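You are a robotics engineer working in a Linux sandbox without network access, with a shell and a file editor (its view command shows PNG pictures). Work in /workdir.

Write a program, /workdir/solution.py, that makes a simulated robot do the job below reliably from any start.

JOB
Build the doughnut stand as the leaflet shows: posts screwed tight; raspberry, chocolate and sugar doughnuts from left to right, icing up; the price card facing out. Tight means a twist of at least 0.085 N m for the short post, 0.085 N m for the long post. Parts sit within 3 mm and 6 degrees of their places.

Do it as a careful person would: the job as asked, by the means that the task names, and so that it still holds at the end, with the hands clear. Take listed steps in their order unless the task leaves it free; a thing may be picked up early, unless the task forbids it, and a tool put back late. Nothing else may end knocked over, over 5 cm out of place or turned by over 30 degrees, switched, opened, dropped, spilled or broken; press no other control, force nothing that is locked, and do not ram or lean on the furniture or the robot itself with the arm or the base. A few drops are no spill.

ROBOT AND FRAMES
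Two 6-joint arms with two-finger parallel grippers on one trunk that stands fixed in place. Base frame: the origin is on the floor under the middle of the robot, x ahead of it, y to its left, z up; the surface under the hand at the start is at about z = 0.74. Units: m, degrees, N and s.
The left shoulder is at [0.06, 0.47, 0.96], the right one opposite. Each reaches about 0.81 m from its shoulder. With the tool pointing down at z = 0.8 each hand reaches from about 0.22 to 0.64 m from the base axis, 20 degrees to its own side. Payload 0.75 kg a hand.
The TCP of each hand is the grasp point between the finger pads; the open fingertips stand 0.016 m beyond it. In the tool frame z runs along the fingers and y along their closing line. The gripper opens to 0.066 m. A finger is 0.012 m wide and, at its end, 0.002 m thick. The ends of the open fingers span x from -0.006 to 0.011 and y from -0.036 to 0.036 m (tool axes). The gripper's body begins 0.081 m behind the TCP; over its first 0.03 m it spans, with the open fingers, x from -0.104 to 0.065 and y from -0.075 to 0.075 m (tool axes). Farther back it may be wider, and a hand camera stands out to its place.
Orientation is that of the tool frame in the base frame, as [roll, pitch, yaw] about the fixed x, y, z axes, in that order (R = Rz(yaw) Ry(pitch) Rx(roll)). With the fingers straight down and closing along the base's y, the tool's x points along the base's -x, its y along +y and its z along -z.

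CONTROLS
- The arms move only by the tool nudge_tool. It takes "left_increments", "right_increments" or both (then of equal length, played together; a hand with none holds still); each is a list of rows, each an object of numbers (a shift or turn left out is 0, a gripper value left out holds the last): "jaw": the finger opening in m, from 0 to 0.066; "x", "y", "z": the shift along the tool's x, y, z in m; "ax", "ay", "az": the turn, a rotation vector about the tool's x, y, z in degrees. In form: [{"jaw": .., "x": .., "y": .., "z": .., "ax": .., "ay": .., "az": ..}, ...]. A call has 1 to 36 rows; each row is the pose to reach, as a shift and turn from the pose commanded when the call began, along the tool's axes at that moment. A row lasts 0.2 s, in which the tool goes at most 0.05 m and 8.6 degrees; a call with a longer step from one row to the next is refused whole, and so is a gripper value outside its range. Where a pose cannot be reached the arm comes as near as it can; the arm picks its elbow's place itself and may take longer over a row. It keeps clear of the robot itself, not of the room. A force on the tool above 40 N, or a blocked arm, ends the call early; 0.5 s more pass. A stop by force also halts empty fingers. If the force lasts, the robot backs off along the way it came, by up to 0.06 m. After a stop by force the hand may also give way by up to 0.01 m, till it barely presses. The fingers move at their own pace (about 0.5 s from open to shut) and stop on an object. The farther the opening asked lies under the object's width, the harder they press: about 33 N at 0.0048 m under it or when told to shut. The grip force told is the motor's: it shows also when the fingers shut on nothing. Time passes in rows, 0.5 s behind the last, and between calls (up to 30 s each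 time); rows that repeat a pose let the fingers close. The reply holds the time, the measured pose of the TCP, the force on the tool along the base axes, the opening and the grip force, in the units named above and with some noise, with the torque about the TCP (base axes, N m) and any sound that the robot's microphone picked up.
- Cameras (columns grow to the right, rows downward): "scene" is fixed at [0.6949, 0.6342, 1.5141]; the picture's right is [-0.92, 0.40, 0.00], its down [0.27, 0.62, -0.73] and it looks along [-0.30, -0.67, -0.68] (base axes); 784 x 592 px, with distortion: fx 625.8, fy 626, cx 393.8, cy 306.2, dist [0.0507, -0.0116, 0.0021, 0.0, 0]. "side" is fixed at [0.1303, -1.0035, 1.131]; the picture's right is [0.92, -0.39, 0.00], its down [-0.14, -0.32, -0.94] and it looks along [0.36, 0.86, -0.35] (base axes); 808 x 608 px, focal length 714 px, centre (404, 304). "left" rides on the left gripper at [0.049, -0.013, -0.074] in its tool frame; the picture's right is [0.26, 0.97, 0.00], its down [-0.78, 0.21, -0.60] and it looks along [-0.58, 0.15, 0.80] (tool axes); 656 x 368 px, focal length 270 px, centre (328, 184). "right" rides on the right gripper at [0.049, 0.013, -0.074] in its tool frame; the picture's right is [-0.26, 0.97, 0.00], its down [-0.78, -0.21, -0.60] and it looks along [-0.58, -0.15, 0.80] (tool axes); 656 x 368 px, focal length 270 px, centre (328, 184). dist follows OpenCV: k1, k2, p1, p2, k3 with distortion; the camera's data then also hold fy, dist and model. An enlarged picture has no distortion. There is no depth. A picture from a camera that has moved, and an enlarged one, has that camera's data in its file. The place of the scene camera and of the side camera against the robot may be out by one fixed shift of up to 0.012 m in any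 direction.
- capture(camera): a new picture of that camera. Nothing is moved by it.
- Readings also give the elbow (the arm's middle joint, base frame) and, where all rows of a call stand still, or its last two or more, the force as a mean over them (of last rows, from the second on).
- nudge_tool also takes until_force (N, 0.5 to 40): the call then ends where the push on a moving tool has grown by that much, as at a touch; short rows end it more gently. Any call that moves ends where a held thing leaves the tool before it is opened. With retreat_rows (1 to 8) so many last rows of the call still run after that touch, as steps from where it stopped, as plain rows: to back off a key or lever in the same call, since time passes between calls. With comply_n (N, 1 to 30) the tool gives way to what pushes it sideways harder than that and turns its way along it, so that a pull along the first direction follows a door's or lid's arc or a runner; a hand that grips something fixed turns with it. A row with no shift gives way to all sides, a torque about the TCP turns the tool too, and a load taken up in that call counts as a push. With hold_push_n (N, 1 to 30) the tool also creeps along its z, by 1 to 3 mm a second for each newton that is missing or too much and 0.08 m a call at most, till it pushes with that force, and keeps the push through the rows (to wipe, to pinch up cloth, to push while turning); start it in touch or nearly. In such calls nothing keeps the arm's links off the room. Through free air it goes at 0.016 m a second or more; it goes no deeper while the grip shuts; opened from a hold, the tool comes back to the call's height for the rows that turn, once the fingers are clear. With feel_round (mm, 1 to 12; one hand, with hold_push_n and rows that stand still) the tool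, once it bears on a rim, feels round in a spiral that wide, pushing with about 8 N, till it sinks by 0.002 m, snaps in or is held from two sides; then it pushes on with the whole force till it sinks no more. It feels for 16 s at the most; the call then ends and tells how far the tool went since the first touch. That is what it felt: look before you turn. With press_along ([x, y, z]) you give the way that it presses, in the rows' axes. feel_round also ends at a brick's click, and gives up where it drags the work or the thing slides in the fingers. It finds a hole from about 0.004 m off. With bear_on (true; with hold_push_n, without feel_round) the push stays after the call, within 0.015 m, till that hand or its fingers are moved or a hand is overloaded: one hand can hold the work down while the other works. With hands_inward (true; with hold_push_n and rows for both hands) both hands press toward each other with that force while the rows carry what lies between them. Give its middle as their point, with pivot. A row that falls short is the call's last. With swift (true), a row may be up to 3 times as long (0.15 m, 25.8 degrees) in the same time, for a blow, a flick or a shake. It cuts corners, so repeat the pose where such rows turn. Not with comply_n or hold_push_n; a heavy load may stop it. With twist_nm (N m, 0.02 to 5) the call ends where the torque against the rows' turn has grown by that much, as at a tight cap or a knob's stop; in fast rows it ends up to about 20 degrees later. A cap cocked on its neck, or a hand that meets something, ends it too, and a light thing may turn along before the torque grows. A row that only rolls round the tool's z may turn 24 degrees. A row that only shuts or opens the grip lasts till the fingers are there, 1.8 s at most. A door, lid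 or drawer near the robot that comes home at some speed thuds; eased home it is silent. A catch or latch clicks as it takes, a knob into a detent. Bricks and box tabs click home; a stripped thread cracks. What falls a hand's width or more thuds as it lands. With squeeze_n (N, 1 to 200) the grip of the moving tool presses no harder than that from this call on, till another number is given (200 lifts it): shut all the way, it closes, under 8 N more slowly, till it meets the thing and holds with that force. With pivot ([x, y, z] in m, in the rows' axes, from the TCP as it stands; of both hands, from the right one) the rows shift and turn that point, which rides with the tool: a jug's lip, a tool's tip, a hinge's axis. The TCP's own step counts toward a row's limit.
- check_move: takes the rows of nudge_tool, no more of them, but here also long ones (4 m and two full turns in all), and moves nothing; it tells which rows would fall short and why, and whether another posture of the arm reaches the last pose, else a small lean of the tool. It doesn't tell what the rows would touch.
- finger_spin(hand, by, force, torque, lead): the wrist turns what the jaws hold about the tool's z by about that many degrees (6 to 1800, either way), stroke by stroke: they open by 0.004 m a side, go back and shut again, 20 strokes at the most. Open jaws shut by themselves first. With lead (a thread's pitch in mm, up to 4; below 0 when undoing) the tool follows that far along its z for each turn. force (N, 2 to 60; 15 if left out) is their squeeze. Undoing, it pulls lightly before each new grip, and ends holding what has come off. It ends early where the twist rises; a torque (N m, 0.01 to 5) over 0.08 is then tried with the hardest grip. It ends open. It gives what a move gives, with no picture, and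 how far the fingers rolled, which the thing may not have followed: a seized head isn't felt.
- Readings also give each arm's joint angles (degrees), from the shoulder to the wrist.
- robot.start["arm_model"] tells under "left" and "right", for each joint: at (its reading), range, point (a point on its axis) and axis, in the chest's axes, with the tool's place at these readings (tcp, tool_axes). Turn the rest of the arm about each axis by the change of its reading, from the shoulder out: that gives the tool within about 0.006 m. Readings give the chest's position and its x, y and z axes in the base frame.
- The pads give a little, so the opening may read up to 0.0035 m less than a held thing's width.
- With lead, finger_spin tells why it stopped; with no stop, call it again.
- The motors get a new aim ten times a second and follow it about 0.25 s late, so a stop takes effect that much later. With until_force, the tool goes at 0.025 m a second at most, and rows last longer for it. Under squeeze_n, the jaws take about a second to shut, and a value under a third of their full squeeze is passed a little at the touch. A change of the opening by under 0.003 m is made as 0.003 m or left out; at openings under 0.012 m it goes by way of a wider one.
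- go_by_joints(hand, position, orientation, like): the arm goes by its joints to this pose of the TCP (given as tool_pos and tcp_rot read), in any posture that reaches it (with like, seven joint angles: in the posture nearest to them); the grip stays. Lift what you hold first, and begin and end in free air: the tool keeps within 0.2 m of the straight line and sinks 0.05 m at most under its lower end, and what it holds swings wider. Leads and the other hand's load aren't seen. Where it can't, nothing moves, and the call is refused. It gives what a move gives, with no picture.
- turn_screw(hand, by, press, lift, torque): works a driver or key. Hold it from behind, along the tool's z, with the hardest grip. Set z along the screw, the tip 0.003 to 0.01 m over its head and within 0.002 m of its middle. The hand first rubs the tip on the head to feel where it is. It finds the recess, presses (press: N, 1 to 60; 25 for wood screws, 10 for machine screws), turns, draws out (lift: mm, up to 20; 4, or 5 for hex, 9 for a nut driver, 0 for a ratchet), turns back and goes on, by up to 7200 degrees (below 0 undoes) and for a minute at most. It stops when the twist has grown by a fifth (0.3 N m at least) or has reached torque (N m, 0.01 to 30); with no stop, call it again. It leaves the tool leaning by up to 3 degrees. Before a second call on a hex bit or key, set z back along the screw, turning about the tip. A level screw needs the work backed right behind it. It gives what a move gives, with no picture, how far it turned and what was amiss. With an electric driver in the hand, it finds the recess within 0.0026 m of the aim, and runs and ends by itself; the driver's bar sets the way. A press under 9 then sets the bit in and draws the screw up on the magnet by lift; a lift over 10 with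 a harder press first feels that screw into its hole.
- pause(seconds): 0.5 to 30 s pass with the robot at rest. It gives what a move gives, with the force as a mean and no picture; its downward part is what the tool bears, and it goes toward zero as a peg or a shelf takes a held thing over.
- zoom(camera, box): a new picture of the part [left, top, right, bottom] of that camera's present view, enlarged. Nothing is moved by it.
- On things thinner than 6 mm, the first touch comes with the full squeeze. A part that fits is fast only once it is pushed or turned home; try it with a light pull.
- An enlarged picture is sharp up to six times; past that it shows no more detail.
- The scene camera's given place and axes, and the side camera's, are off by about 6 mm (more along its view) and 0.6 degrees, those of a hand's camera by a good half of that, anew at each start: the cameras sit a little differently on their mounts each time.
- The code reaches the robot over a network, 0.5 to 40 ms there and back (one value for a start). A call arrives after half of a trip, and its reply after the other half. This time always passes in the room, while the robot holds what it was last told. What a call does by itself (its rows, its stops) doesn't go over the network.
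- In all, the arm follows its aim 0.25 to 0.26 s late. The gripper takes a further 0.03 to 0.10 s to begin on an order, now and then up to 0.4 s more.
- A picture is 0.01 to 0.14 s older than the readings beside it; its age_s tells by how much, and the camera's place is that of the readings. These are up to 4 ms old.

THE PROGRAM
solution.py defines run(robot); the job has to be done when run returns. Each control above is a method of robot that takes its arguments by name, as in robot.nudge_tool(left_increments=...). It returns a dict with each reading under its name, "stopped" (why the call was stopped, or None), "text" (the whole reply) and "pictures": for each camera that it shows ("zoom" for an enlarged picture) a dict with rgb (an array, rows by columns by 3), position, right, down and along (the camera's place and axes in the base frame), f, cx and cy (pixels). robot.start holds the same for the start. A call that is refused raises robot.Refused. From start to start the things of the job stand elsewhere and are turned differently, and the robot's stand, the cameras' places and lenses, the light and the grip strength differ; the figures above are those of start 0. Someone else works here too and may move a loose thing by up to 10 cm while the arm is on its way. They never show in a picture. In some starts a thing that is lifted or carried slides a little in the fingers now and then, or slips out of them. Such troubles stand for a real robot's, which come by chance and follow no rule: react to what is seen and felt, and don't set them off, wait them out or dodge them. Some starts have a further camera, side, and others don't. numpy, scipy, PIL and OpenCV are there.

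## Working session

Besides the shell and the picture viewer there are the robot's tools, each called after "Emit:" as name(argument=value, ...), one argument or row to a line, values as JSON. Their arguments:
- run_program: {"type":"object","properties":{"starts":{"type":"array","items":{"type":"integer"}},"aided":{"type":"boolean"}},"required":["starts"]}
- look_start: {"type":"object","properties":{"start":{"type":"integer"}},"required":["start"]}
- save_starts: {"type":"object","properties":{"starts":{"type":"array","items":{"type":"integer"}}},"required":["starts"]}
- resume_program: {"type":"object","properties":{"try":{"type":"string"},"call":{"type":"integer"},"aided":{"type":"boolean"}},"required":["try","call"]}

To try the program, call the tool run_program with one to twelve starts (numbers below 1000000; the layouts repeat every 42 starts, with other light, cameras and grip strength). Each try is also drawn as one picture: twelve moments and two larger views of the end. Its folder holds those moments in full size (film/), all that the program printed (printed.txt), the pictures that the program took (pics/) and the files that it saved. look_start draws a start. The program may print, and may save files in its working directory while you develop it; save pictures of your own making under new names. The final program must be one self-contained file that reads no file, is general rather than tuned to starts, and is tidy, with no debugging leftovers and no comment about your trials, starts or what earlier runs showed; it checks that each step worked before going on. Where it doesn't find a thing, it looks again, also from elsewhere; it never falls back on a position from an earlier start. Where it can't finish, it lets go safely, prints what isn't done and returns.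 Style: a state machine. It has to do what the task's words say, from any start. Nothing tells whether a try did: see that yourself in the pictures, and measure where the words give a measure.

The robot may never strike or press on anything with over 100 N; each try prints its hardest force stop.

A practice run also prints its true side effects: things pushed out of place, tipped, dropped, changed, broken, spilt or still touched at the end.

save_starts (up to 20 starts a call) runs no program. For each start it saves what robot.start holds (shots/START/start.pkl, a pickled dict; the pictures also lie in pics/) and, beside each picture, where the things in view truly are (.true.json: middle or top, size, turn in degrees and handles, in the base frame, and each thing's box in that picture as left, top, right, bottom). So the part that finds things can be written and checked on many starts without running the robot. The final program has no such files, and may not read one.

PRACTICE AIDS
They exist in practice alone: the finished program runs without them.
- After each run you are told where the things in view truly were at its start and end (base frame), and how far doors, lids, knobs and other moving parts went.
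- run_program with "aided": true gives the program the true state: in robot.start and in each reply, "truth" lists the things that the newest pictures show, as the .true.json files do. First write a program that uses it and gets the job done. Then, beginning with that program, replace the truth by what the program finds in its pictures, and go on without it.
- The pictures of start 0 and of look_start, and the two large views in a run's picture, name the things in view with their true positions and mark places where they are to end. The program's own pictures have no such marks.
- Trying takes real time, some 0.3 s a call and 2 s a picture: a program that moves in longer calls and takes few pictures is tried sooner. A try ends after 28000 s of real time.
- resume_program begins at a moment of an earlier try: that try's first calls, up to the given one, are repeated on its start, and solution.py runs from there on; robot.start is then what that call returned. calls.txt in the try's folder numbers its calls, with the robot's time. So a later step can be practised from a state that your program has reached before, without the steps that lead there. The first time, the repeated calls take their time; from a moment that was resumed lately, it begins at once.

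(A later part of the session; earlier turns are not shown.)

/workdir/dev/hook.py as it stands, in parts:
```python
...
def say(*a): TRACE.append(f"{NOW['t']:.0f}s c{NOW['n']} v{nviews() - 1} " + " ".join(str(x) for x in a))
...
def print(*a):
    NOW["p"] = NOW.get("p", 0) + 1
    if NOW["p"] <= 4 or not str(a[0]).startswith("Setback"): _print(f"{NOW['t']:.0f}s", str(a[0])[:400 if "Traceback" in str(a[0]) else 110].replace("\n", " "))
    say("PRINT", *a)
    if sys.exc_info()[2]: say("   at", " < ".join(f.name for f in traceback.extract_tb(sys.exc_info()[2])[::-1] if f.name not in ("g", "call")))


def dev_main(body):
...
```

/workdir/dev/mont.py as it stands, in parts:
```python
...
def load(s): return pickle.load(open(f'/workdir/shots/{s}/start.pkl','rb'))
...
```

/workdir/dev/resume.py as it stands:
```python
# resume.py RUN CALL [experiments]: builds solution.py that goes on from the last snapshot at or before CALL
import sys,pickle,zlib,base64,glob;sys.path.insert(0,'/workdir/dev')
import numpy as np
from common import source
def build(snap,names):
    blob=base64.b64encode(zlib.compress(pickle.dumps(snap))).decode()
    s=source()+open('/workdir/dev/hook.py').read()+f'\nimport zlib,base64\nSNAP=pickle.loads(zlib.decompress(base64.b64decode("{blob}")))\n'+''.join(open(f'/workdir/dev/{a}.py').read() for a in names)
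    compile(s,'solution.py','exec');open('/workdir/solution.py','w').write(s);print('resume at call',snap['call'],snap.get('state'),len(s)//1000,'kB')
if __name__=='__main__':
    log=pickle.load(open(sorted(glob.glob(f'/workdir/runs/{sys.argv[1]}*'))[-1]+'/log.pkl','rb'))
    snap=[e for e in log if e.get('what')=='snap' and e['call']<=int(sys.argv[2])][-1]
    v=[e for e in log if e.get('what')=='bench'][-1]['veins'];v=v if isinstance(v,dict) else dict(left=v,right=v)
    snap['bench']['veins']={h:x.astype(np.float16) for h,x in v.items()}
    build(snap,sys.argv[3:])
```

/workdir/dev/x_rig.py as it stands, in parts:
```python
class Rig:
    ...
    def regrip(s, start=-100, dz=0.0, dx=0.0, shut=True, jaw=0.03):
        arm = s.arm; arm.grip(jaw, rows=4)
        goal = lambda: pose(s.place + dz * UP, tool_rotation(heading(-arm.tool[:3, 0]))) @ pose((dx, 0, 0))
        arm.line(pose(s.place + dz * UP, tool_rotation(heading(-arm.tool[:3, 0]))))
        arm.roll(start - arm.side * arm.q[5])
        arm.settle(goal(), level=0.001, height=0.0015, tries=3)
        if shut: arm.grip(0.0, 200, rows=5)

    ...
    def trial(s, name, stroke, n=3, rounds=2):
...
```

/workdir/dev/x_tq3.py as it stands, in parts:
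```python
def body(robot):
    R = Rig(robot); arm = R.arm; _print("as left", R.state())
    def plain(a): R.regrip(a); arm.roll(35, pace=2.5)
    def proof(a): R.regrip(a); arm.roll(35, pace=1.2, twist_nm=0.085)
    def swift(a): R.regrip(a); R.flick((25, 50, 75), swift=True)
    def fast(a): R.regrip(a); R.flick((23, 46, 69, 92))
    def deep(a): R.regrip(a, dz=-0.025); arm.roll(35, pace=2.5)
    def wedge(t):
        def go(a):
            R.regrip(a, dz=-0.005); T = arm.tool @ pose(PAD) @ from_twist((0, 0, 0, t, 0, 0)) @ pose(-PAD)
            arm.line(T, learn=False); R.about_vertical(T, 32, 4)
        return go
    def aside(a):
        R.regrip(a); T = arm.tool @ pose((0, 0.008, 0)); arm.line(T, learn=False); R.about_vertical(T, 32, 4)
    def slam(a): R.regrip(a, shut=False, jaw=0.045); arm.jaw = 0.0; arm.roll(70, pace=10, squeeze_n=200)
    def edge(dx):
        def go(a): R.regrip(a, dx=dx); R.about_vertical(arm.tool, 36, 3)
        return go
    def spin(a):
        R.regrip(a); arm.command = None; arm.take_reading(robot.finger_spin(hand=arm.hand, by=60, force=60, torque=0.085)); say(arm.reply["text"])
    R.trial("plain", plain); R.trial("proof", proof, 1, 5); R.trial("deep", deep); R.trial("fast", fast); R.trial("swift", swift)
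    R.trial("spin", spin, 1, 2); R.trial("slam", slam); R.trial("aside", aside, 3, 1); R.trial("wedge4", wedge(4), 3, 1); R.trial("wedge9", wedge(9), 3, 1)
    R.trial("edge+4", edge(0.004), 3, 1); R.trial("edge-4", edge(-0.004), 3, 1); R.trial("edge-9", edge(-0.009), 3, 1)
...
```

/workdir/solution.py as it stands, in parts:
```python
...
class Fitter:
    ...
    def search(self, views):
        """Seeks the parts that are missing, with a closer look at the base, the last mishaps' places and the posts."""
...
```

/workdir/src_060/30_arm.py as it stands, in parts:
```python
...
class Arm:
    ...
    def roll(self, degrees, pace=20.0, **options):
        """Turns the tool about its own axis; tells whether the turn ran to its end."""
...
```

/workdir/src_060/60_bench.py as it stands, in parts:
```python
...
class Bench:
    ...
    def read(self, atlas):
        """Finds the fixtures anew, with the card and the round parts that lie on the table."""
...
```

```bash
cd /workdir; cp dev/solution_060.txt solution.py; cat > dev/t150.py <<'EOF'
import pickle,sys,glob,numpy as np
L=pickle.load(open(sorted(glob.glob(f'/workdir/runs/{sys.argv[1]}*'))[-1]+'/log.pkl','rb'))
for e in L:
    if e['kind']=='call' and int(sys.argv[2])<=e['n']<=int(sys.argv[3]) and e['name']!='capture':
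        r=e['reply'];kw=e['kw'];h='left' if 'left_increments' in kw or kw.get('hand')=='left' else 'right'
        rows=kw.get(h+'_increments',[{}]);l=rows[-1]
        p=[x for x in e['truth'] or [] if 'post' in x['name'] and 'centre' in x];b=[x for x in e['truth'] or [] if 'base' in x['name']]
        print(e['n'],e['name'][:5],len(rows),' '.join('%.1f'%(l.get(k,0)*m) for k,m in(('x',1e3),('y',1e3),('z',1e3),('az',1),('jaw',1e3))),{k:v for k,v in kw.items() if k in('twist_nm',)} or '','pos',np.round(np.array(r[h+'_tool_pos'])*1e3,1),'q5',r[h+'_joint angles'][6],'o',r[h+'_opening'],'tq',r[h+'_torque'][2],'post',p and (p[0]['centre'],p[0]['yaw'],p[0].get('tilt')),'base',b and b[0]['yaw'],str(r['stopped'] or '')[:30],r.get('sound') or '')
EOF
python3 dev/t150.py 062 5 70; grep -v "veins\|roll" runs/062_start96/trace.txt | cut -c1-700 | head -30
```

```text
5 nudge 23 -5.2 -0.3 16.7 135.8 36.0  pos [335.  -50.9 893.1] q5 20.3 o 0.0358 tq 0.08 post ([0.336, -0.052, 0.819], -158.0, 0) base 91.0  
7 nudge 6 -1.4 -5.0 33.3 1.0 36.0  pos [334.1 -51.2 861.3] q5 21.0 o 0.0358 tq 0.09 post ([0.336, -0.052, 0.819], -158.0, 0) base 91.0  
8 nudge 4 -1.3 4.8 -9.6 -0.8 30.0  pos [333.  -52.7 860.9] q5 21.1 o 0.0298 tq 0.0 post ([0.336, -0.052, 0.819], -158.0, 0) base 91.0  
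9 nudge 1 -0.1 -1.8 11.7 0.1 30.0  pos [334.5 -50.7 858. ] q5 21.1 o 0.0298 tq 0.03 post ([0.336, -0.052, 0.819], -158.0, 0) base 91.0  
10 nudge 5 0.0 0.0 0.0 -81.1 30.0  pos [335.3 -50.8 856.6] q5 -59.5 o 0.0298 tq -0.03 post ([0.336, -0.052, 0.819], -158.0, 0) base 91.0  
11 nudge 5 -1.6 -0.9 -6.9 0.4 0.0  pos [335.5 -50.5 856.6] q5 -59.8 o 0.0127 tq 0.01 post ([0.336, -0.052, 0.819], -158.0, 0) base 91.0  
12 nudge 4 0.0 0.0 0.0 -24.0 0.0  pos [335.8 -51.  856.7] q5 -82.9 o 0.0127 tq -0.11 post ([0.336, -0.052, 0.819], -146.0, 0) base 91.0  
13 nudge 4 0.5 -0.1 -0.1 0.6 30.0  pos [336.4 -50.4 856.5] q5 -83.1 o 0.0298 tq 0.02 post ([0.336, -0.052, 0.819], -146.0, 0) base 91.0  
14 nudge 1 2.6 2.4 -4.1 0.2 30.0  pos [334.5 -52.3 856.1] q5 -83.1 o 0.0298 tq 0.02 post ([0.336, -0.052, 0.819], -146.0, 0) base 91.0  
15 nudge 3 0.0 0.0 0.0 -56.9 30.0  pos [333.6 -52.9 856.6] q5 -139.1 o 0.0298 tq -0.06 post ([0.336, -0.052, 0.819], -146.0, 0) base 91.0  
16 nudge 1 1.9 -3.6 9.2 0.7 30.0  pos [335.  -51.1 857.1] q5 -139.4 o 0.0298 tq 0.0 post ([0.336, -0.052, 0.819], -146.0, 0) base 91.0  
17 nudge 5 -1.8 0.2 -5.4 -0.2 0.0  pos [335.4 -51.1 856.8] q5 -139.4 o 0.0127 tq 0.02 post ([0.336, -0.052, 0.819], -146.0, 0) base 91.0  
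18 nudge 15 0.0 0.0 0.0 35.0 0.0  pos [335.7 -50.9 856.9] q5 -105.1 o 0.0127 tq 0.18 post ([0.336, -0.052, 0.819], -156.0, 0) base 91.0  
19 nudge 4 0.5 -0.4 0.1 -0.6 30.0  pos [336.2 -50.4 856.9] q5 -105.0 o 0.0297 tq 0.01 post ([0.336, -0.052, 0.819], -156.0, 0) base 91.0  
20 nudge 1 -2.4 -0.7 5.6 -0.4 30.0  pos [336.3 -50.8 856.1] q5 -105.0 o 0.0297 tq -0.02 post ([0.336, -0.052, 0.819], -156.0, 0) base 91.0  
21 nudge 1 0.0 0.0 0.0 15.0 30.0  pos [336.3 -50.3 856.3] q5 -90.8 o 0.0297 tq 0.02 post ([0.336, -0.052, 0.819], -156.0, 0) base 91.0  
22 nudge 1 2.4 1.8 -9.6 -0.4 30.0  pos [335.  -51.2 855.7] q5 -90.7 o 0.0297 tq -0.01 post ([0.336, -0.052, 0.819], -156.0, 0) base 91.0  
23 nudge 5 -0.3 -0.8 5.3 0.2 0.0  pos [335.4 -51.2 856.4] q5 -90.7 o 0.0127 tq 0.01 post ([0.336, -0.052, 0.819], -156.0, 0) base 91.0  
24 nudge 15 0.0 0.0 0.0 35.0 0.0  pos [335.2 -49.6 856.8] q5 -56.4 o 0.0127 tq 0.18 post ([0.336, -0.052, 0.819], -156.0, 0) base 91.0  
25 nudge 4 -1.5 -0.6 -1.2 -0.7 30.0  pos [334.8 -49.2 856.9] q5 -56.3 o 0.0297 tq -0.03 post ([0.336, -0.052, 0.819], -156.0, 0) base 91.0  
26 nudge 1 4.6 3.5 3.3 0.1 30.0  pos [333.7 -53.5 853.6] q5 -56.3 o 0.0297 tq 0.0 post ([0.336, -0.052, 0.819], -156.0, 0) base 91.0  
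27 nudge 1 0.0 0.0 0.0 16.3 30.0  pos [334.  -54.4 853.2] q5 -40.4 o 0.0297 tq 0.01 post ([0.336, -0.052, 0.819], -156.0, 0) base 91.0  
28 nudge 1 -6.2 -3.2 -5.6 -0.4 30.0  pos [334.5 -51.2 856. ] q5 -40.3 o 0.0297 tq -0.03 post ([0.336, -0.052, 0.819], -156.0, 0) base 91.0  
29 nudge 5 2.1 1.7 2.6 0.2 0.0  pos [335.4 -50.6 856.5] q5 -40.3 o 0.0127 tq 0.03 post ([0.335, -0.052, 0.819], -157.0, 0) base 91.0  
30 nudge 15 0.0 0.0 0.0 35.0 0.0  pos [335.5 -51.  856.6] q5 -6.0 o 0.0127 tq 0.15 post ([0.335, -0.052, 0.819], -157.0, 0) base 91.0  
31 nudge 4 -0.7 -0.9 -0.5 -0.5 30.0  pos [335.  -50.3 856.7] q5 -5.9 o 0.0297 tq -0.02 post ([0.335, -0.052, 0.819], -157.0, 0) base 91.0  
32 nudge 1 1.4 2.7 -5.1 0.2 30.0  pos [335.3 -51.6 857.2] q5 -5.4 o 0.0297 tq 0.04 post ([0.335, -0.052, 0.819], -157.0, 0) base 91.0  
33 nudge 3 0.0 0.0 0.0 -54.6 30.0  pos [333.8 -51.7 857.5] q5 -59.0 o 0.0297 tq -0.05 post ([0.335, -0.052, 0.819], -157.0, 0) base 91.0  
34 nudge 1 4.0 -4.4 10.9 1.4 30.0  pos [335.  -50.3 856.4] q5 -59.2 o 0.0297 tq 0.0 post ([0.335, -0.052, 0.819], -157.0, 0) base 91.0  
35 nudge 1 2.9 3.2 -3.1 -0.1 30.0  pos [335.7 -52.5 855.1] q5 -59.2 o 0.0297 tq 0.05 post ([0.335, -0.052, 0.819], -157.0, 0) base 91.0  
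36 nudge 1 -9.5 -0.5 -9.6 -0.6 30.0  pos [334.9 -51.7 855.1] q5 -59.2 o 0.0297 tq 0.06 post ([0.335, -0.052, 0.819], -157.0, 0) base 91.0  
37 nudge 5 4.5 0.3 8.2 0.3 0.0  pos [335.3 -51.3 855.4] q5 -59.2 o 0.0127 tq 0.02 post ([0.335, -0.052, 0.819], -157.0, 0) base 91.0  
38 nudge 3 0.0 0.0 0.0 -23.0 0.0  pos [335.7 -51.7 855.7] q5 -81.5 o 0.0127 tq -0.05 post ([0.335, -0.052, 0.819], -144.0, 0) base 91.0  
39 nudge 4 0.5 -0.6 -0.5 0.8 30.0  pos [335.5 -50.7 855.7] q5 -81.7 o 0.0298 tq 0.01 post ([0.335, -0.052, 0.819], -144.0, 0) base 91.0  
40 nudge 1 -3.1 2.3 -6.1 -0.6 30.0  pos [333.8 -50.9 857.2] q5 -81.6 o 0.0298 tq 0.01 post ([0.335, -0.052, 0.819], -144.0, 0) base 91.0  
41 nudge 2 0.0 0.0 0.0 -33.4 30.0  pos [333.5 -51.3 857. ] q5 -114.3 o 0.0298 tq -0.04 post ([0.335, -0.052, 0.819], -144.0, 0) base 91.0  
42 nudge 1 7.4 0.9 11.1 1.2 30.0  pos [334.8 -51.5 856.6] q5 -114.4 o 0.0298 tq 0.0 post ([0.335, -0.052, 0.819], -144.0, 0) base 91.0  
43 nudge 5 -4.0 -1.0 -5.7 -0.4 0.0  pos [335.5 -51.3 856.4] q5 -114.4 o 0.0127 tq 0.05 post ([0.335, -0.052, 0.819], -144.0, 0) base 91.0  
44 nudge 15 0.0 0.0 0.0 35.0 0.0  pos [335.1 -51.  856.4] q5 -80.2 o 0.0127 tq 0.16 post ([0.335, -0.052, 0.819], -178.0, 0) base 91.0  
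45 nudge 4 -0.2 -0.6 0.2 -0.7 36.0  pos [334.8 -50.5 856.7] q5 -79.9 o 0.0357 tq -0.05 post ([0.335, -0.052, 0.819], -178.0, 0) base 91.0  
46 nudge 4 3.7 -2.7 -49.9 0.9 36.0  pos [335.7 -51.8 898.2] q5 -79.9 o 0.0357 tq 0.0 post ([0.335, -0.052, 0.819], -178.0, 0) base 91.0  
47 nudge 18 -5.6 2.8 17.7 100.3 36.0  pos [335.5 -50.1 894. ] q5 20.9 o 0.0357 tq 0.06 post ([0.335, -0.052, 0.819], -178.0, 0) base 91.0  
49 nudge 6 2.4 -6.3 37.6 0.4 36.0  pos [334.2 -50.4 859.4] q5 20.9 o 0.0357 tq 0.01 post ([0.335, -0.052, 0.819], -178.0, 0) base 91.0  
50 nudge 4 -2.0 5.2 -8.2 -0.5 30.0  pos [334.9 -49.6 859.7] q5 20.9 o 0.0297 tq -0.01 post ([0.335, -0.052, 0.819], -178.0, 0) base 91.0  
51 nudge 1 1.3 -5.4 5.5 0.4 30.0  pos [335.  -51.4 855.8] q5 20.9 o 0.0297 tq -0.04 post ([0.335, -0.052, 0.819], -178.0, 0) base 91.0  
52 nudge 5 0.0 0.0 0.0 -85.9 30.0  pos [334.9 -53.1 854.7] q5 -64.1 o 0.0297 tq -0.05 post ([0.335, -0.052, 0.819], -178.0, 0) base 91.0  
53 nudge 1 -7.4 -0.4 -4.6 0.3 30.0  pos [335.6 -51.2 859.3] q5 -64.2 o 0.0297 tq 0.05 post ([0.335, -0.052, 0.819], -178.0, 0) base 91.0  
54 nudge 1 4.5 2.2 4.3 0.3 30.0  pos [334.6 -50.8 857.5] q5 -64.1 o 0.0297 tq 0.07 post ([0.335, -0.052, 0.819], -178.0, 0) base 91.0  
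55 nudge 1 0.8 0.3 0.5 -0.1 30.0  pos [335.  -52.  857.3] q5 -64.1 o 0.0297 tq 0.02 post ([0.335, -0.052, 0.819], -178.0, 0) base 91.0  
56 nudge 5 -1.3 -1.9 -2.6 -0.1 0.0  pos [335.3 -51.7 857.3] q5 -64.1 o 0.0127 tq 0.03 post ([0.335, -0.052, 0.819], -178.0, 0) base 91.0  
57 nudge 15 0.0 0.0 0.0 35.0 0.0  pos [335.1 -51.8 857.4] q5 -29.8 o 0.0127 tq 0.12 post ([0.335, -0.052, 0.819], -178.0, 0) base 91.0  
58 nudge 4 -0.2 -0.1 -0.2 -0.6 30.0  pos [334.2 -52.  858.2] q5 -29.7 o 0.0297 tq -0.02 post ([0.335, -0.052, 0.819], -178.0, 0) base 91.0  
59 nudge 1 2.6 1.2 3.1 0.1 30.0  pos [334.6 -52.5 856.3] q5 -29.8 o 0.0297 tq 0.0 post ([0.335, -0.052, 0.819], -178.0, 0) base 91.0  
60 nudge 1 0.0 0.0 0.0 14.8 30.0  pos [334.2 -52.9 855.6] q5 -15.6 o 0.0297 tq 0.04 post ([0.335, -0.052, 0.819], -178.0, 0) base 91.0  
61 nudge 5 -1.6 0.1 -1.3 -0.6 0.0  pos [334.5 -53.  855.6] q5 -15.3 o 0.0127 tq 0.03 post ([0.335, -0.052, 0.819], -178.0, 0) base 91.0  
62 nudge 15 0.0 0.0 0.0 35.0 0.0  pos [333.2 -52.7 855.9] q5 18.8 o 0.0127 tq 0.1 post ([0.335, -0.052, 0.819], -178.0, 0) base 91.0  
63 nudge 4 0.7 0.7 -0.3 -0.5 30.0  pos [332.7 -52.9 856.7] q5 19.0 o 0.0298 tq -0.06 post ([0.335, -0.052, 0.819], -178.0, 0) base 91.0  
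64 nudge 1 0.5 -1.7 1.7 0.2 30.0  pos [333.7 -52.2 855.2] q5 19.0 o 0.0298 tq -0.03 post ([0.335, -0.052, 0.819], -178.0, 0) base 91.0  
65 nudge 4 0.0 0.0 0.0 -79.0 30.0  pos [334.1 -53.7 855. ] q5 -59.0 o 0.0298 tq -0.06 post ([0.335, -0.052, 0.819], -178.0, 0) base 91.0  
66 nudge 1 -3.0 -3.2 -4.1 1.0 30.0  pos [333.9 -52.5 855.4] q5 -59.3 o 0.0298 tq 0.05 post ([0.335, -0.052, 0.819], -178.0, 0) base 91.0  
67 nudge 5 1.6 2.0 2.6 -0.3 0.0  pos [334.6 -51.5 856.6] q5 -59.3 o 0.0127 tq -0.04 post ([0.334, -0.052, 0.819], -178.0, 0) base 91.0  
68 nudge 6 0.0 0.0 0.0 -44.0 0.0  pos [334.9 -51.5 856.3] q5 -102.5 o 0.0127 tq -0.17 post ([0.334, -0.052, 0.819], -178.0, 0) base 91.0  
69 nudge 4 0.6 -1.3 -0.9 0.8 30.0  pos [334.9 -51.7 856.4] q5 -102.7 o 0.0297 tq 0.07 post ([0.334, -0.052, 0.819], -178.0, 0) base 91.0  
70 nudge 1 0.1 3.2 2.1 -0.2 30.0  pos [335.1 -53.  856.6] q5 -102.6 o 0.0297 tq 0.01 post ([0.334, -0.052, 0.819], -178.0, 0) base 91.0  
1341s c349 v13 STOP the twist at the wrist rose to the torque asked for
1341s c349 v13 t: 1341.3
left_tool_pos: [0.2585, 0.5739, 1.0478]
left_tcp_rot: [177.8, 0.0, -162.4]
left_force: [-0.2, 0.2, 0.3]
left_mean force: [0.0, -0.03, 0.07]
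left_torque: [0.01, -0.03, -0.03]
left_opening: 0.0256
left_grip_force: 0.1
left_joint angles: [-25.7, -25.8, 0.0, 117.5, -2.2, 88.1, -8.0]
left_elbow: [-0.009, 0.4369, 1.2561]
right_tool_pos: [0.3295, -0.0554, 0.8562]
right_tcp_rot: [179.5, -0.3, 6.0]
right_force: [-0.3, 0.1, -0.3]
right_mean force: [-0.24, -0.44, 0.18]
right_torque: [0.0, 0.04, -0.03]
right_opening: 0.0217
right_grip_force: 0.1
right_joint angles: [57.2, 34.5, 0.0, 78.6, -0.6, 67.1, -128.6]
right_elbow: [0.1792, -0.2862, 1.1739]
chest position: [-0.0, 0.0001, 0.96]
chest axes: [[1.0, 0.0, 0.0], [0.0, 1.0, 0.0], [0.0, 0.0, 1.0]]
strokes: 2
stopped: the twist at the wrist rose to the torque asked for
1366s c360 v13 STOP the twist at the wrist rose to the torque asked for
1366s c360 v13 t: 1365.7
left_tool_pos: [0.2585, 0.5739, 1.0478]
left_tcp_rot: [177.8, 0.0, -162.4]
left_force: [0.6, 0.2, 0.5]
left_mean force: [0.11, -0.18, -0.12]
```

```bash
cd /workdir; cat > dev/t151.py <<'EOF'
import pickle,sys,glob,numpy as np,os
for path in sorted(sum((glob.glob(f'/workdir/runs/{a}*') for a in sys.argv[1:]),[])):
    try:L=pickle.load(open(path+'/log.pkl','rb'))
    except Exception: continue
    out=[];prev=None;tot=0;g=0
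    for e in L:
        if e['kind']!='call' or e['name']!='nudge_tool':continue
        r=e['reply'];kw=e['kw'];h='left' if 'left_increments' in kw else 'right';l=kw[h+'_increments'][-1]
        p=[x for x in e['truth'] or [] if 'post' in x['name'] and 'centre' in x and np.linalg.norm(np.array(x['centre'][:2])-r[h+'_tool_pos'][:2])<0.025];b=[x for x in e['truth'] or [] if 'base' in x['name']]
        if not p or not b: prev=None;continue
        y=p[0]['yaw']-b[0]['yaw']
        d=0 if prev is None else (prev-y+180)%360-180;prev=y
        isroll=l['x']==0 and l['y']==0 and l['az']>0 and l['jaw']==0
        if tot or isroll: tot+=d
        if isroll and l['az']!=75:
            out.append('%s%d%s(%d)'%('p' if 'twist_nm' in kw else 's',tot,'X' if r['stopped'] else '',100*r[h+'_torque'][2]));g=r[h+'_grip_force']
    print(path.split('/')[-1],g,' '.join(out))
EOF
python3 dev/t151.py 053 056 057 058 059
```

```text
053_start49 0 
056_start93 0 
057_start61 25.7 p1444X(-10) s1444(19) s1444(17) s1445(20)
057_start62 22.5 p1457X(-12) s1457(17) s1457(16) s1457(15)
057_start65 33.2 p1447X(-15) s1447(9) s1447(11) s1447(12)
057_start66 24.2 p1456(12) p1457(10) p1457(10) p1457X(-7) s1457(14) s1457(11) s1457(14)
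057_start67 32.4 p1461X(-11) s1461(10) s1461(18) s1461(18)
057_start68 28.0 p1459X(-15) s1459(19) s1460(14) s1460(19)
057_start69 33.3 p1462(21) p1462X(-14) s1462(12) s1462(14) s1463(13)
057_start71 24.9 p1457X(-13) s1457(11) s1458(14) s1458(13)
058_start71 24.5 p1456X(-9) s1456(12) s1456(14) s1456(10)
058_start73 25.2 s0(0) p1454(12) p1454X(-13) s1454(14) s1454(16) s1454(16)
058_start84 33.3 p1459X(-14) s1459(14) s1459(18) s1459(20)
058_start86 25.5 p1459(13) p1459X(-11) s1459(18) s1460(16) s1460(17)
058_start89 28.5 p1457X(-12) s1457(19) s1457(15) s1457(12)
058_start92 32.9 p1463X(-18) s1463(13) s1463(18) s1462(15)
058_start95 33.7 p1461X(-18) s1461(18) s1461(27) s1461(18)
058_start96 20.8 p1460(13) p1460X(-10) s1459(16) s1459(15) s1459(20)
059_start100 28.6 p1546(3) p1594(7) p1643(6) p1692(10) p1741(8) p1759X(-16) s1759(14) s1760(15) s1760(16)
059_start101 32.9 p1462X(-11) s1462(19) s1462(21) s1463(24)
059_start86 24.8 p1444X(-14) s1444(20) s1444(20) s1444(20)
059_start92 32.3 p1462(22) p1462X(-12) s1462(19) s1463(20) s1463(17)
059_start96 20.7 p1458X(-12) s1459(9) s1459(13) s1459(14)
059_start97 26.0 p1459X(-15) s1460(13) s1460(15) s1460(12)
059_start98 32.9 p1446X(-13) s1446(12) s1447(14) s1447(15)
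059_start99 22.2 p1458X(-2) s1458(16) s1459(14) s1459(14)
```

```bash
cd /workdir; python3 - <<'EOF'
s=open('dev/x_tq3.py').read()
s=s[:s.index('    R.trial("plain"')]+'''    R.loosen = R.yaw
    def tip(a): R.regrip(a, dz=0.012); arm.roll(35, pace=2.5)
    def slow(a): R.regrip(a); arm.roll(17, pace=0.5); arm.roll(17, pace=0.5)
    for name, stroke, n in (("plain", plain, 4), ("slow", slow, 3), ("deep", deep, 4), ("tip", tip, 3), ("edge-4", edge(-0.004), 3), ("wedge4", wedge(4), 3), ("wedge9", wedge(9), 3),
                            ("wedge-9", wedge(-9), 2), ("spin", spin, 2), ("slam", slam, 3), ("swift", swift, 3), ("fast", fast, 3)):
        R.trial(name, stroke, n, 1)
run = dev_main(body)
'''
open('dev/x_tq4.py','w').write(s.replace('; say(arm.reply["text"])',''))
EOF
python3 dev/resume.py 059_start96 566 x_rig x_tq4
```

```text
resume at call 566 POSTS 834 kB
```

Emit:
resume_program(
  try="059_start96",
  call=566,
  aided=true,
)

```text
start 96: the program ran to its end; ended at 1304 s after 275 calls; force stops 0; side effects: stand post is still touched; picture: runs/063_start96/film.png
truly, at the start (base frame, m): marble stand base middle [0.474, 0.026, 0.762], turned 93.0 degrees; price card middle [0.361, 0.228, 0.775], turned -99.0 degrees; slate disc middle [0.349, 0.076, 0.744], turned -79.0 degrees; mini raspberry doughnut middle [0.47, -0.322, 0.756], turned 102.0 degrees; mini raspberry doughnut middle [0.649, -0.254, 0.756], turned -104.0 degrees; mini raspberry doughnut middle [0.342, -0.499, 0.75], turned 170.0 degrees; slate disc middle [0.663, -0.086, 0.744], turned -143.0 degrees; mini chocolate doughnut middle [0.387, -0.34, 0.756], turned -57.0 degrees; mini chocolate doughnut middle [0.535, -0.22, 0.756], turned 10.0 degrees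; mini chocolate doughnut middle [0.572, -0.386, 0.756], turned 77.0 degrees; mini chocolate doughnut middle [0.452, -0.239, 0.756], turned 144.0 degrees; slate disc middle [0.692, 0.301, 0.744], turned -41.0 degrees; mini sugar doughnut middle [0.489, -0.405, 0.756], turned -149.0 degrees; mini sugar doughnut middle [0.693, -0.412, 0.754], turned -95.0 degrees; mini sugar doughnut middle [0.553, -0.303, 0.756], turned -15.0 degrees; short post middle [0.553, 0.281, 0.79], turned -123.0 degrees
truly, at the end (base frame, m): marble stand base middle [0.353, 0.029, 0.762], turned 90.0 degrees; price card middle [0.361, 0.228, 0.775], turned -99.0 degrees; slate disc middle [0.331, -0.057, 0.772], turned -1.0 degrees; mini raspberry doughnut middle [0.47, -0.322, 0.756], turned 102.0 degrees; mini raspberry doughnut middle [0.649, -0.254, 0.756], turned -104.0 degrees; mini raspberry doughnut middle [0.342, -0.499, 0.75], turned 170.0 degrees; slate disc middle [0.331, 0.115, 0.772], turned -138.0 degrees; mini chocolate doughnut middle [0.387, -0.34, 0.756], turned -57.0 degrees; mini chocolate doughnut middle [0.535, -0.22, 0.756], turned 10.0 degrees; mini chocolate doughnut middle [0.572, -0.386, 0.756], turned 77.0 degrees; mini chocolate doughnut middle [0.452, -0.239, 0.756], turned 144.0 degrees; slate disc middle [0.33, 0.029, 0.772], turned -71.0 degrees; mini sugar doughnut middle [0.489, -0.405, 0.756], turned -149.0 degrees; mini sugar doughnut middle [0.693, -0.412, 0.754], turned -95.0 degrees; mini sugar doughnut middle [0.553, -0.303, 0.756], turned -15.0 degrees; short post middle [0.331, -0.056, 0.819], turned -164.0 degrees
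as left +0/o35.8
plain |0: +0 +0 +1 +1
slow |1: +1/MOVED[356.  33.  91.] +2 +3/MOVED[355.  33.  91.]
deep |3: +3 +3/MOVED[355.  32.  91.] +2/MOVED[355.  32.  90.] +2
tip |2: +3 +3/MOVED[355.  31.  90.] +3
edge-4 |3: +3 +3/MOVED[354.  31.  90.] +3
wedge4 |3: +3/MOVED[354.  30.  90.] +4 +4
wedge9 |4: +4/o14.3 +4/o14.5 +4/o14.4
wedge-9 |4: +4/o14.3 +4/o14.3
spin |4: +4/o21.7X +4/o21.5X
slam |4: +4 +4 +5/MOVED[354.  29.  90.]
swift |5: +5 +5/MOVED[353.  29.  90.] +5
fast |5: +5 +5 +5
calls 275 t 1304.4 views 10 cpu 4 MB 145
```

```bash
cd /workdir; cp dev/solution_060.txt solution.py; cat runs/0[3-6]*/printed.txt | grep "held thing left\|slipped out" | sed 's/.*Setback in \([A-Z_]*\).*/\1/' | sort | uniq -c; echo; grep -l "stand is built\|Not done" runs/0[3-6]*/printed.txt | wc -l; grep "Setback in CARD\|Setback in POSTS\|Not done" runs/0[4-6]*/printed.txt | cut -c1-170; python3 - <<'EOF'
import re,glob,numpy as np
E={}
for f in glob.glob('/workdir/runs/05[789]*/trace.txt'):
    for l in open(f):
        m=re.search(r'stack (\d) (\d) (\w+) \[(.*?)\] true \[(.*?)\]',l)
        if m:
            a,b=(np.array(m.group(i).split(),float) for i in(4,5));E.setdefault((m.group(3),m.group(2)),[]).append(np.r_[a,b])
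for k,v in sorted(E.items()):
    v=np.array(v);e=v[:,2:]-v[:,:2];n=np.linalg.norm(e,axis=1)
    print(k,len(v),'rms/axis %.2f'%np.sqrt((e**2).mean()),'p95 %.2f max %.2f'%(np.percentile(n,95),n.max()),'slope %.2f'%((v[:,:2]*v[:,2:]).sum()/(v[:,2:]**2).sum()),'P(m<1.6) %.2f P(m<1.3) %.2f'%tuple(np.mean(np.linalg.norm(v[:,:2],axis=1)<t) for t in(1.6,1.3)))
EOF
```

```text
      2 CENTRE
     15 DISCS
     11 DOUGHNUTS
      5 PLACE_BASE
      2 POSTS
      1 edge-9 |18: the right arm was stopped: stopped in row 13 (right hand): the held thing left the tool; the command

88
runs/041_start42/printed.txt:1446s Not done: the raspberry place has no disc. Not done: the raspberry place has no tight post. Not done: 3 raspbe
runs/041_start50/printed.txt:1017s Not done: the raspberry place has no tight post. Not done: 3 raspberry doughnuts are not on their post. Not do
runs/041_start63/printed.txt:438s Setback in POSTS: the fingers missed the post on its stud
runs/045_start42/printed.txt:2948s Not done: 3 sugar doughnuts are not on their post. Not done: the price card is not in its slot. Not done: the 
runs/049_start42/printed.txt:492s Setback in POSTS: no long post is in sight
runs/049_start46/printed.txt:348s Setback in POSTS: the fingers missed the post on its stud
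runs/049_start48/printed.txt:2321s Not done: the post of the chocolate place was felt to hold only 0.07 N m. Not done: the post of the sugar plac
runs/049_start49/printed.txt:2087s Setback in CARD: the card does not go into its slot
runs/054_start54/printed.txt:659s Setback in POSTS: the left arm was stopped: stopped in row 18 (left hand): the held thing left the tool; the c
runs/054_start55/printed.txt:1780s Not done: 1 raspberry doughnuts are not on their post. Not done: 4 chocolate doughnuts are not on their post. 
runs/054_start58/printed.txt:1500s Setback in CARD: no card can be brought to the stand
runs/054_start58/printed.txt:1575s Setback in CARD: the card is not where it was
runs/054_start58/printed.txt:1651s Setback in CARD: the card is not where it was
runs/054_start58/printed.txt:1728s Setback in CARD: the card is not where it was
runs/054_start58/printed.txt:2265s Not done: the price card is not in its slot. Not done: the last inspection.
runs/055_start58/printed.txt:782s Setback in POSTS: the short post is not where it was
runs/055_start58/printed.txt:918s Setback in POSTS: no short post can be brought to the stand
runs/055_start58/printed.txt:1056s Setback in POSTS: no short post can be brought to the stand
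runs/055_start58/printed.txt:1191s Setback in POSTS: no short post can be brought to the stand
runs/055_start58/printed.txt:2134s Not done: 3 raspberry doughnuts are not on their post. Not done: 4 chocolate doughnuts are not on their post. 
runs/055_start87/printed.txt:1875s Not done: the post of the sugar place was felt to hold only 0.07 N m.
runs/055_start93/printed.txt:1516s Setback in CARD: no card can be brought to the stand
runs/055_start93/printed.txt:1592s Setback in CARD: the card is not where it was
runs/055_start93/printed.txt:1671s Setback in CARD: the card is not where it was
runs/055_start93/printed.txt:1751s Setback in CARD: the card is not where it was
runs/055_start93/printed.txt:2311s Not done: the price card is not in its slot. Not done: the last inspection.
runs/057_start71/printed.txt:1728s Setback in CARD: the card does not go into its slot
runs/057_start71/printed.txt:1909s Setback in CARD: the card does not go into its slot
runs/057_start71/printed.txt:2088s Setback in CARD: the card does not go into its slot
runs/057_start71/printed.txt:2268s Setback in CARD: the card does not go into its slot
runs/057_start71/printed.txt:3680s Not done: the price card is not in its slot. Not done: the last inspection.
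runs/058_start86/printed.txt:1978s Not done: 2 sugar doughnuts are not on their post. Not done: the price card is not in its slot. Not done: the 
runs/058_start95/printed.txt:593s Setback in POSTS: the short post is not where it was
runs/060_start32/printed.txt:Not done: the post of the raspberry place was felt to hold only 0.07 N m.
runs/060_start35/printed.txt:Setback in POSTS: the short post is not where it was
('chocolate', '1') 40 rms/axis 0.82 p95 2.00 max 2.30 slope 0.78 P(m<1.6) 0.60 P(m<1.3) 0.47
('chocolate', '2') 28 rms/axis 0.62 p95 1.59 max 1.63 slope 0.71 P(m<1.6) 0.93 P(m<1.3) 0.68
('chocolate', '3') 36 rms/axis 0.71 p95 1.72 max 2.00 slope 0.71 P(m<1.6) 0.72 P(m<1.3) 0.56
('chocolate', '4') 58 rms/axis 0.72 p95 1.75 max 2.12 slope 0.70 P(m<1.6) 0.79 P(m<1.3) 0.64
('raspberry', '1') 36 rms/axis 0.66 p95 1.36 max 1.62 slope 0.82 P(m<1.6) 0.69 P(m<1.3) 0.58
('raspberry', '2') 37 rms/axis 0.66 p95 1.65 max 1.92 slope 0.76 P(m<1.6) 0.73 P(m<1.3) 0.62
('raspberry', '3') 61 rms/axis 0.77 p95 1.91 max 2.28 slope 0.67 P(m<1.6) 0.79 P(m<1.3) 0.72
('sugar', '1') 30 rms/axis 0.74 p95 1.59 max 1.90 slope 0.66 P(m<1.6) 0.77 P(m<1.3) 0.67
('sugar', '2') 32 rms/axis 0.59 p95 1.54 max 1.88 slope 0.79 P(m<1.6) 0.75 P(m<1.3) 0.72
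('sugar', '3') 51 rms/axis 0.72 p95 1.81 max 2.12 slope 0.53 P(m<1.6) 0.90 P(m<1.3) 0.78
```

```bash
cd /workdir && cmp solution.py dev/solution_060.txt && echo same && diff -r src src_060 && echo src-same && wc -l solution.py && ls src && ls | head -50
```

```text
same
src-same
2793 solution.py
10_head.py
20_geom.py
30_arm.py
35_room.py
40_view.py
45_atlas.py
50_stand.py
55_calib.py
58_things.py
60_bench.py
65_plan.py
70_skills.py
80_machine.py
dev
out
pics
runs
shots
solution.py
src
src_037
src_041
src_049
src_054
src_055
src_058
src_059
src_060
start0
```

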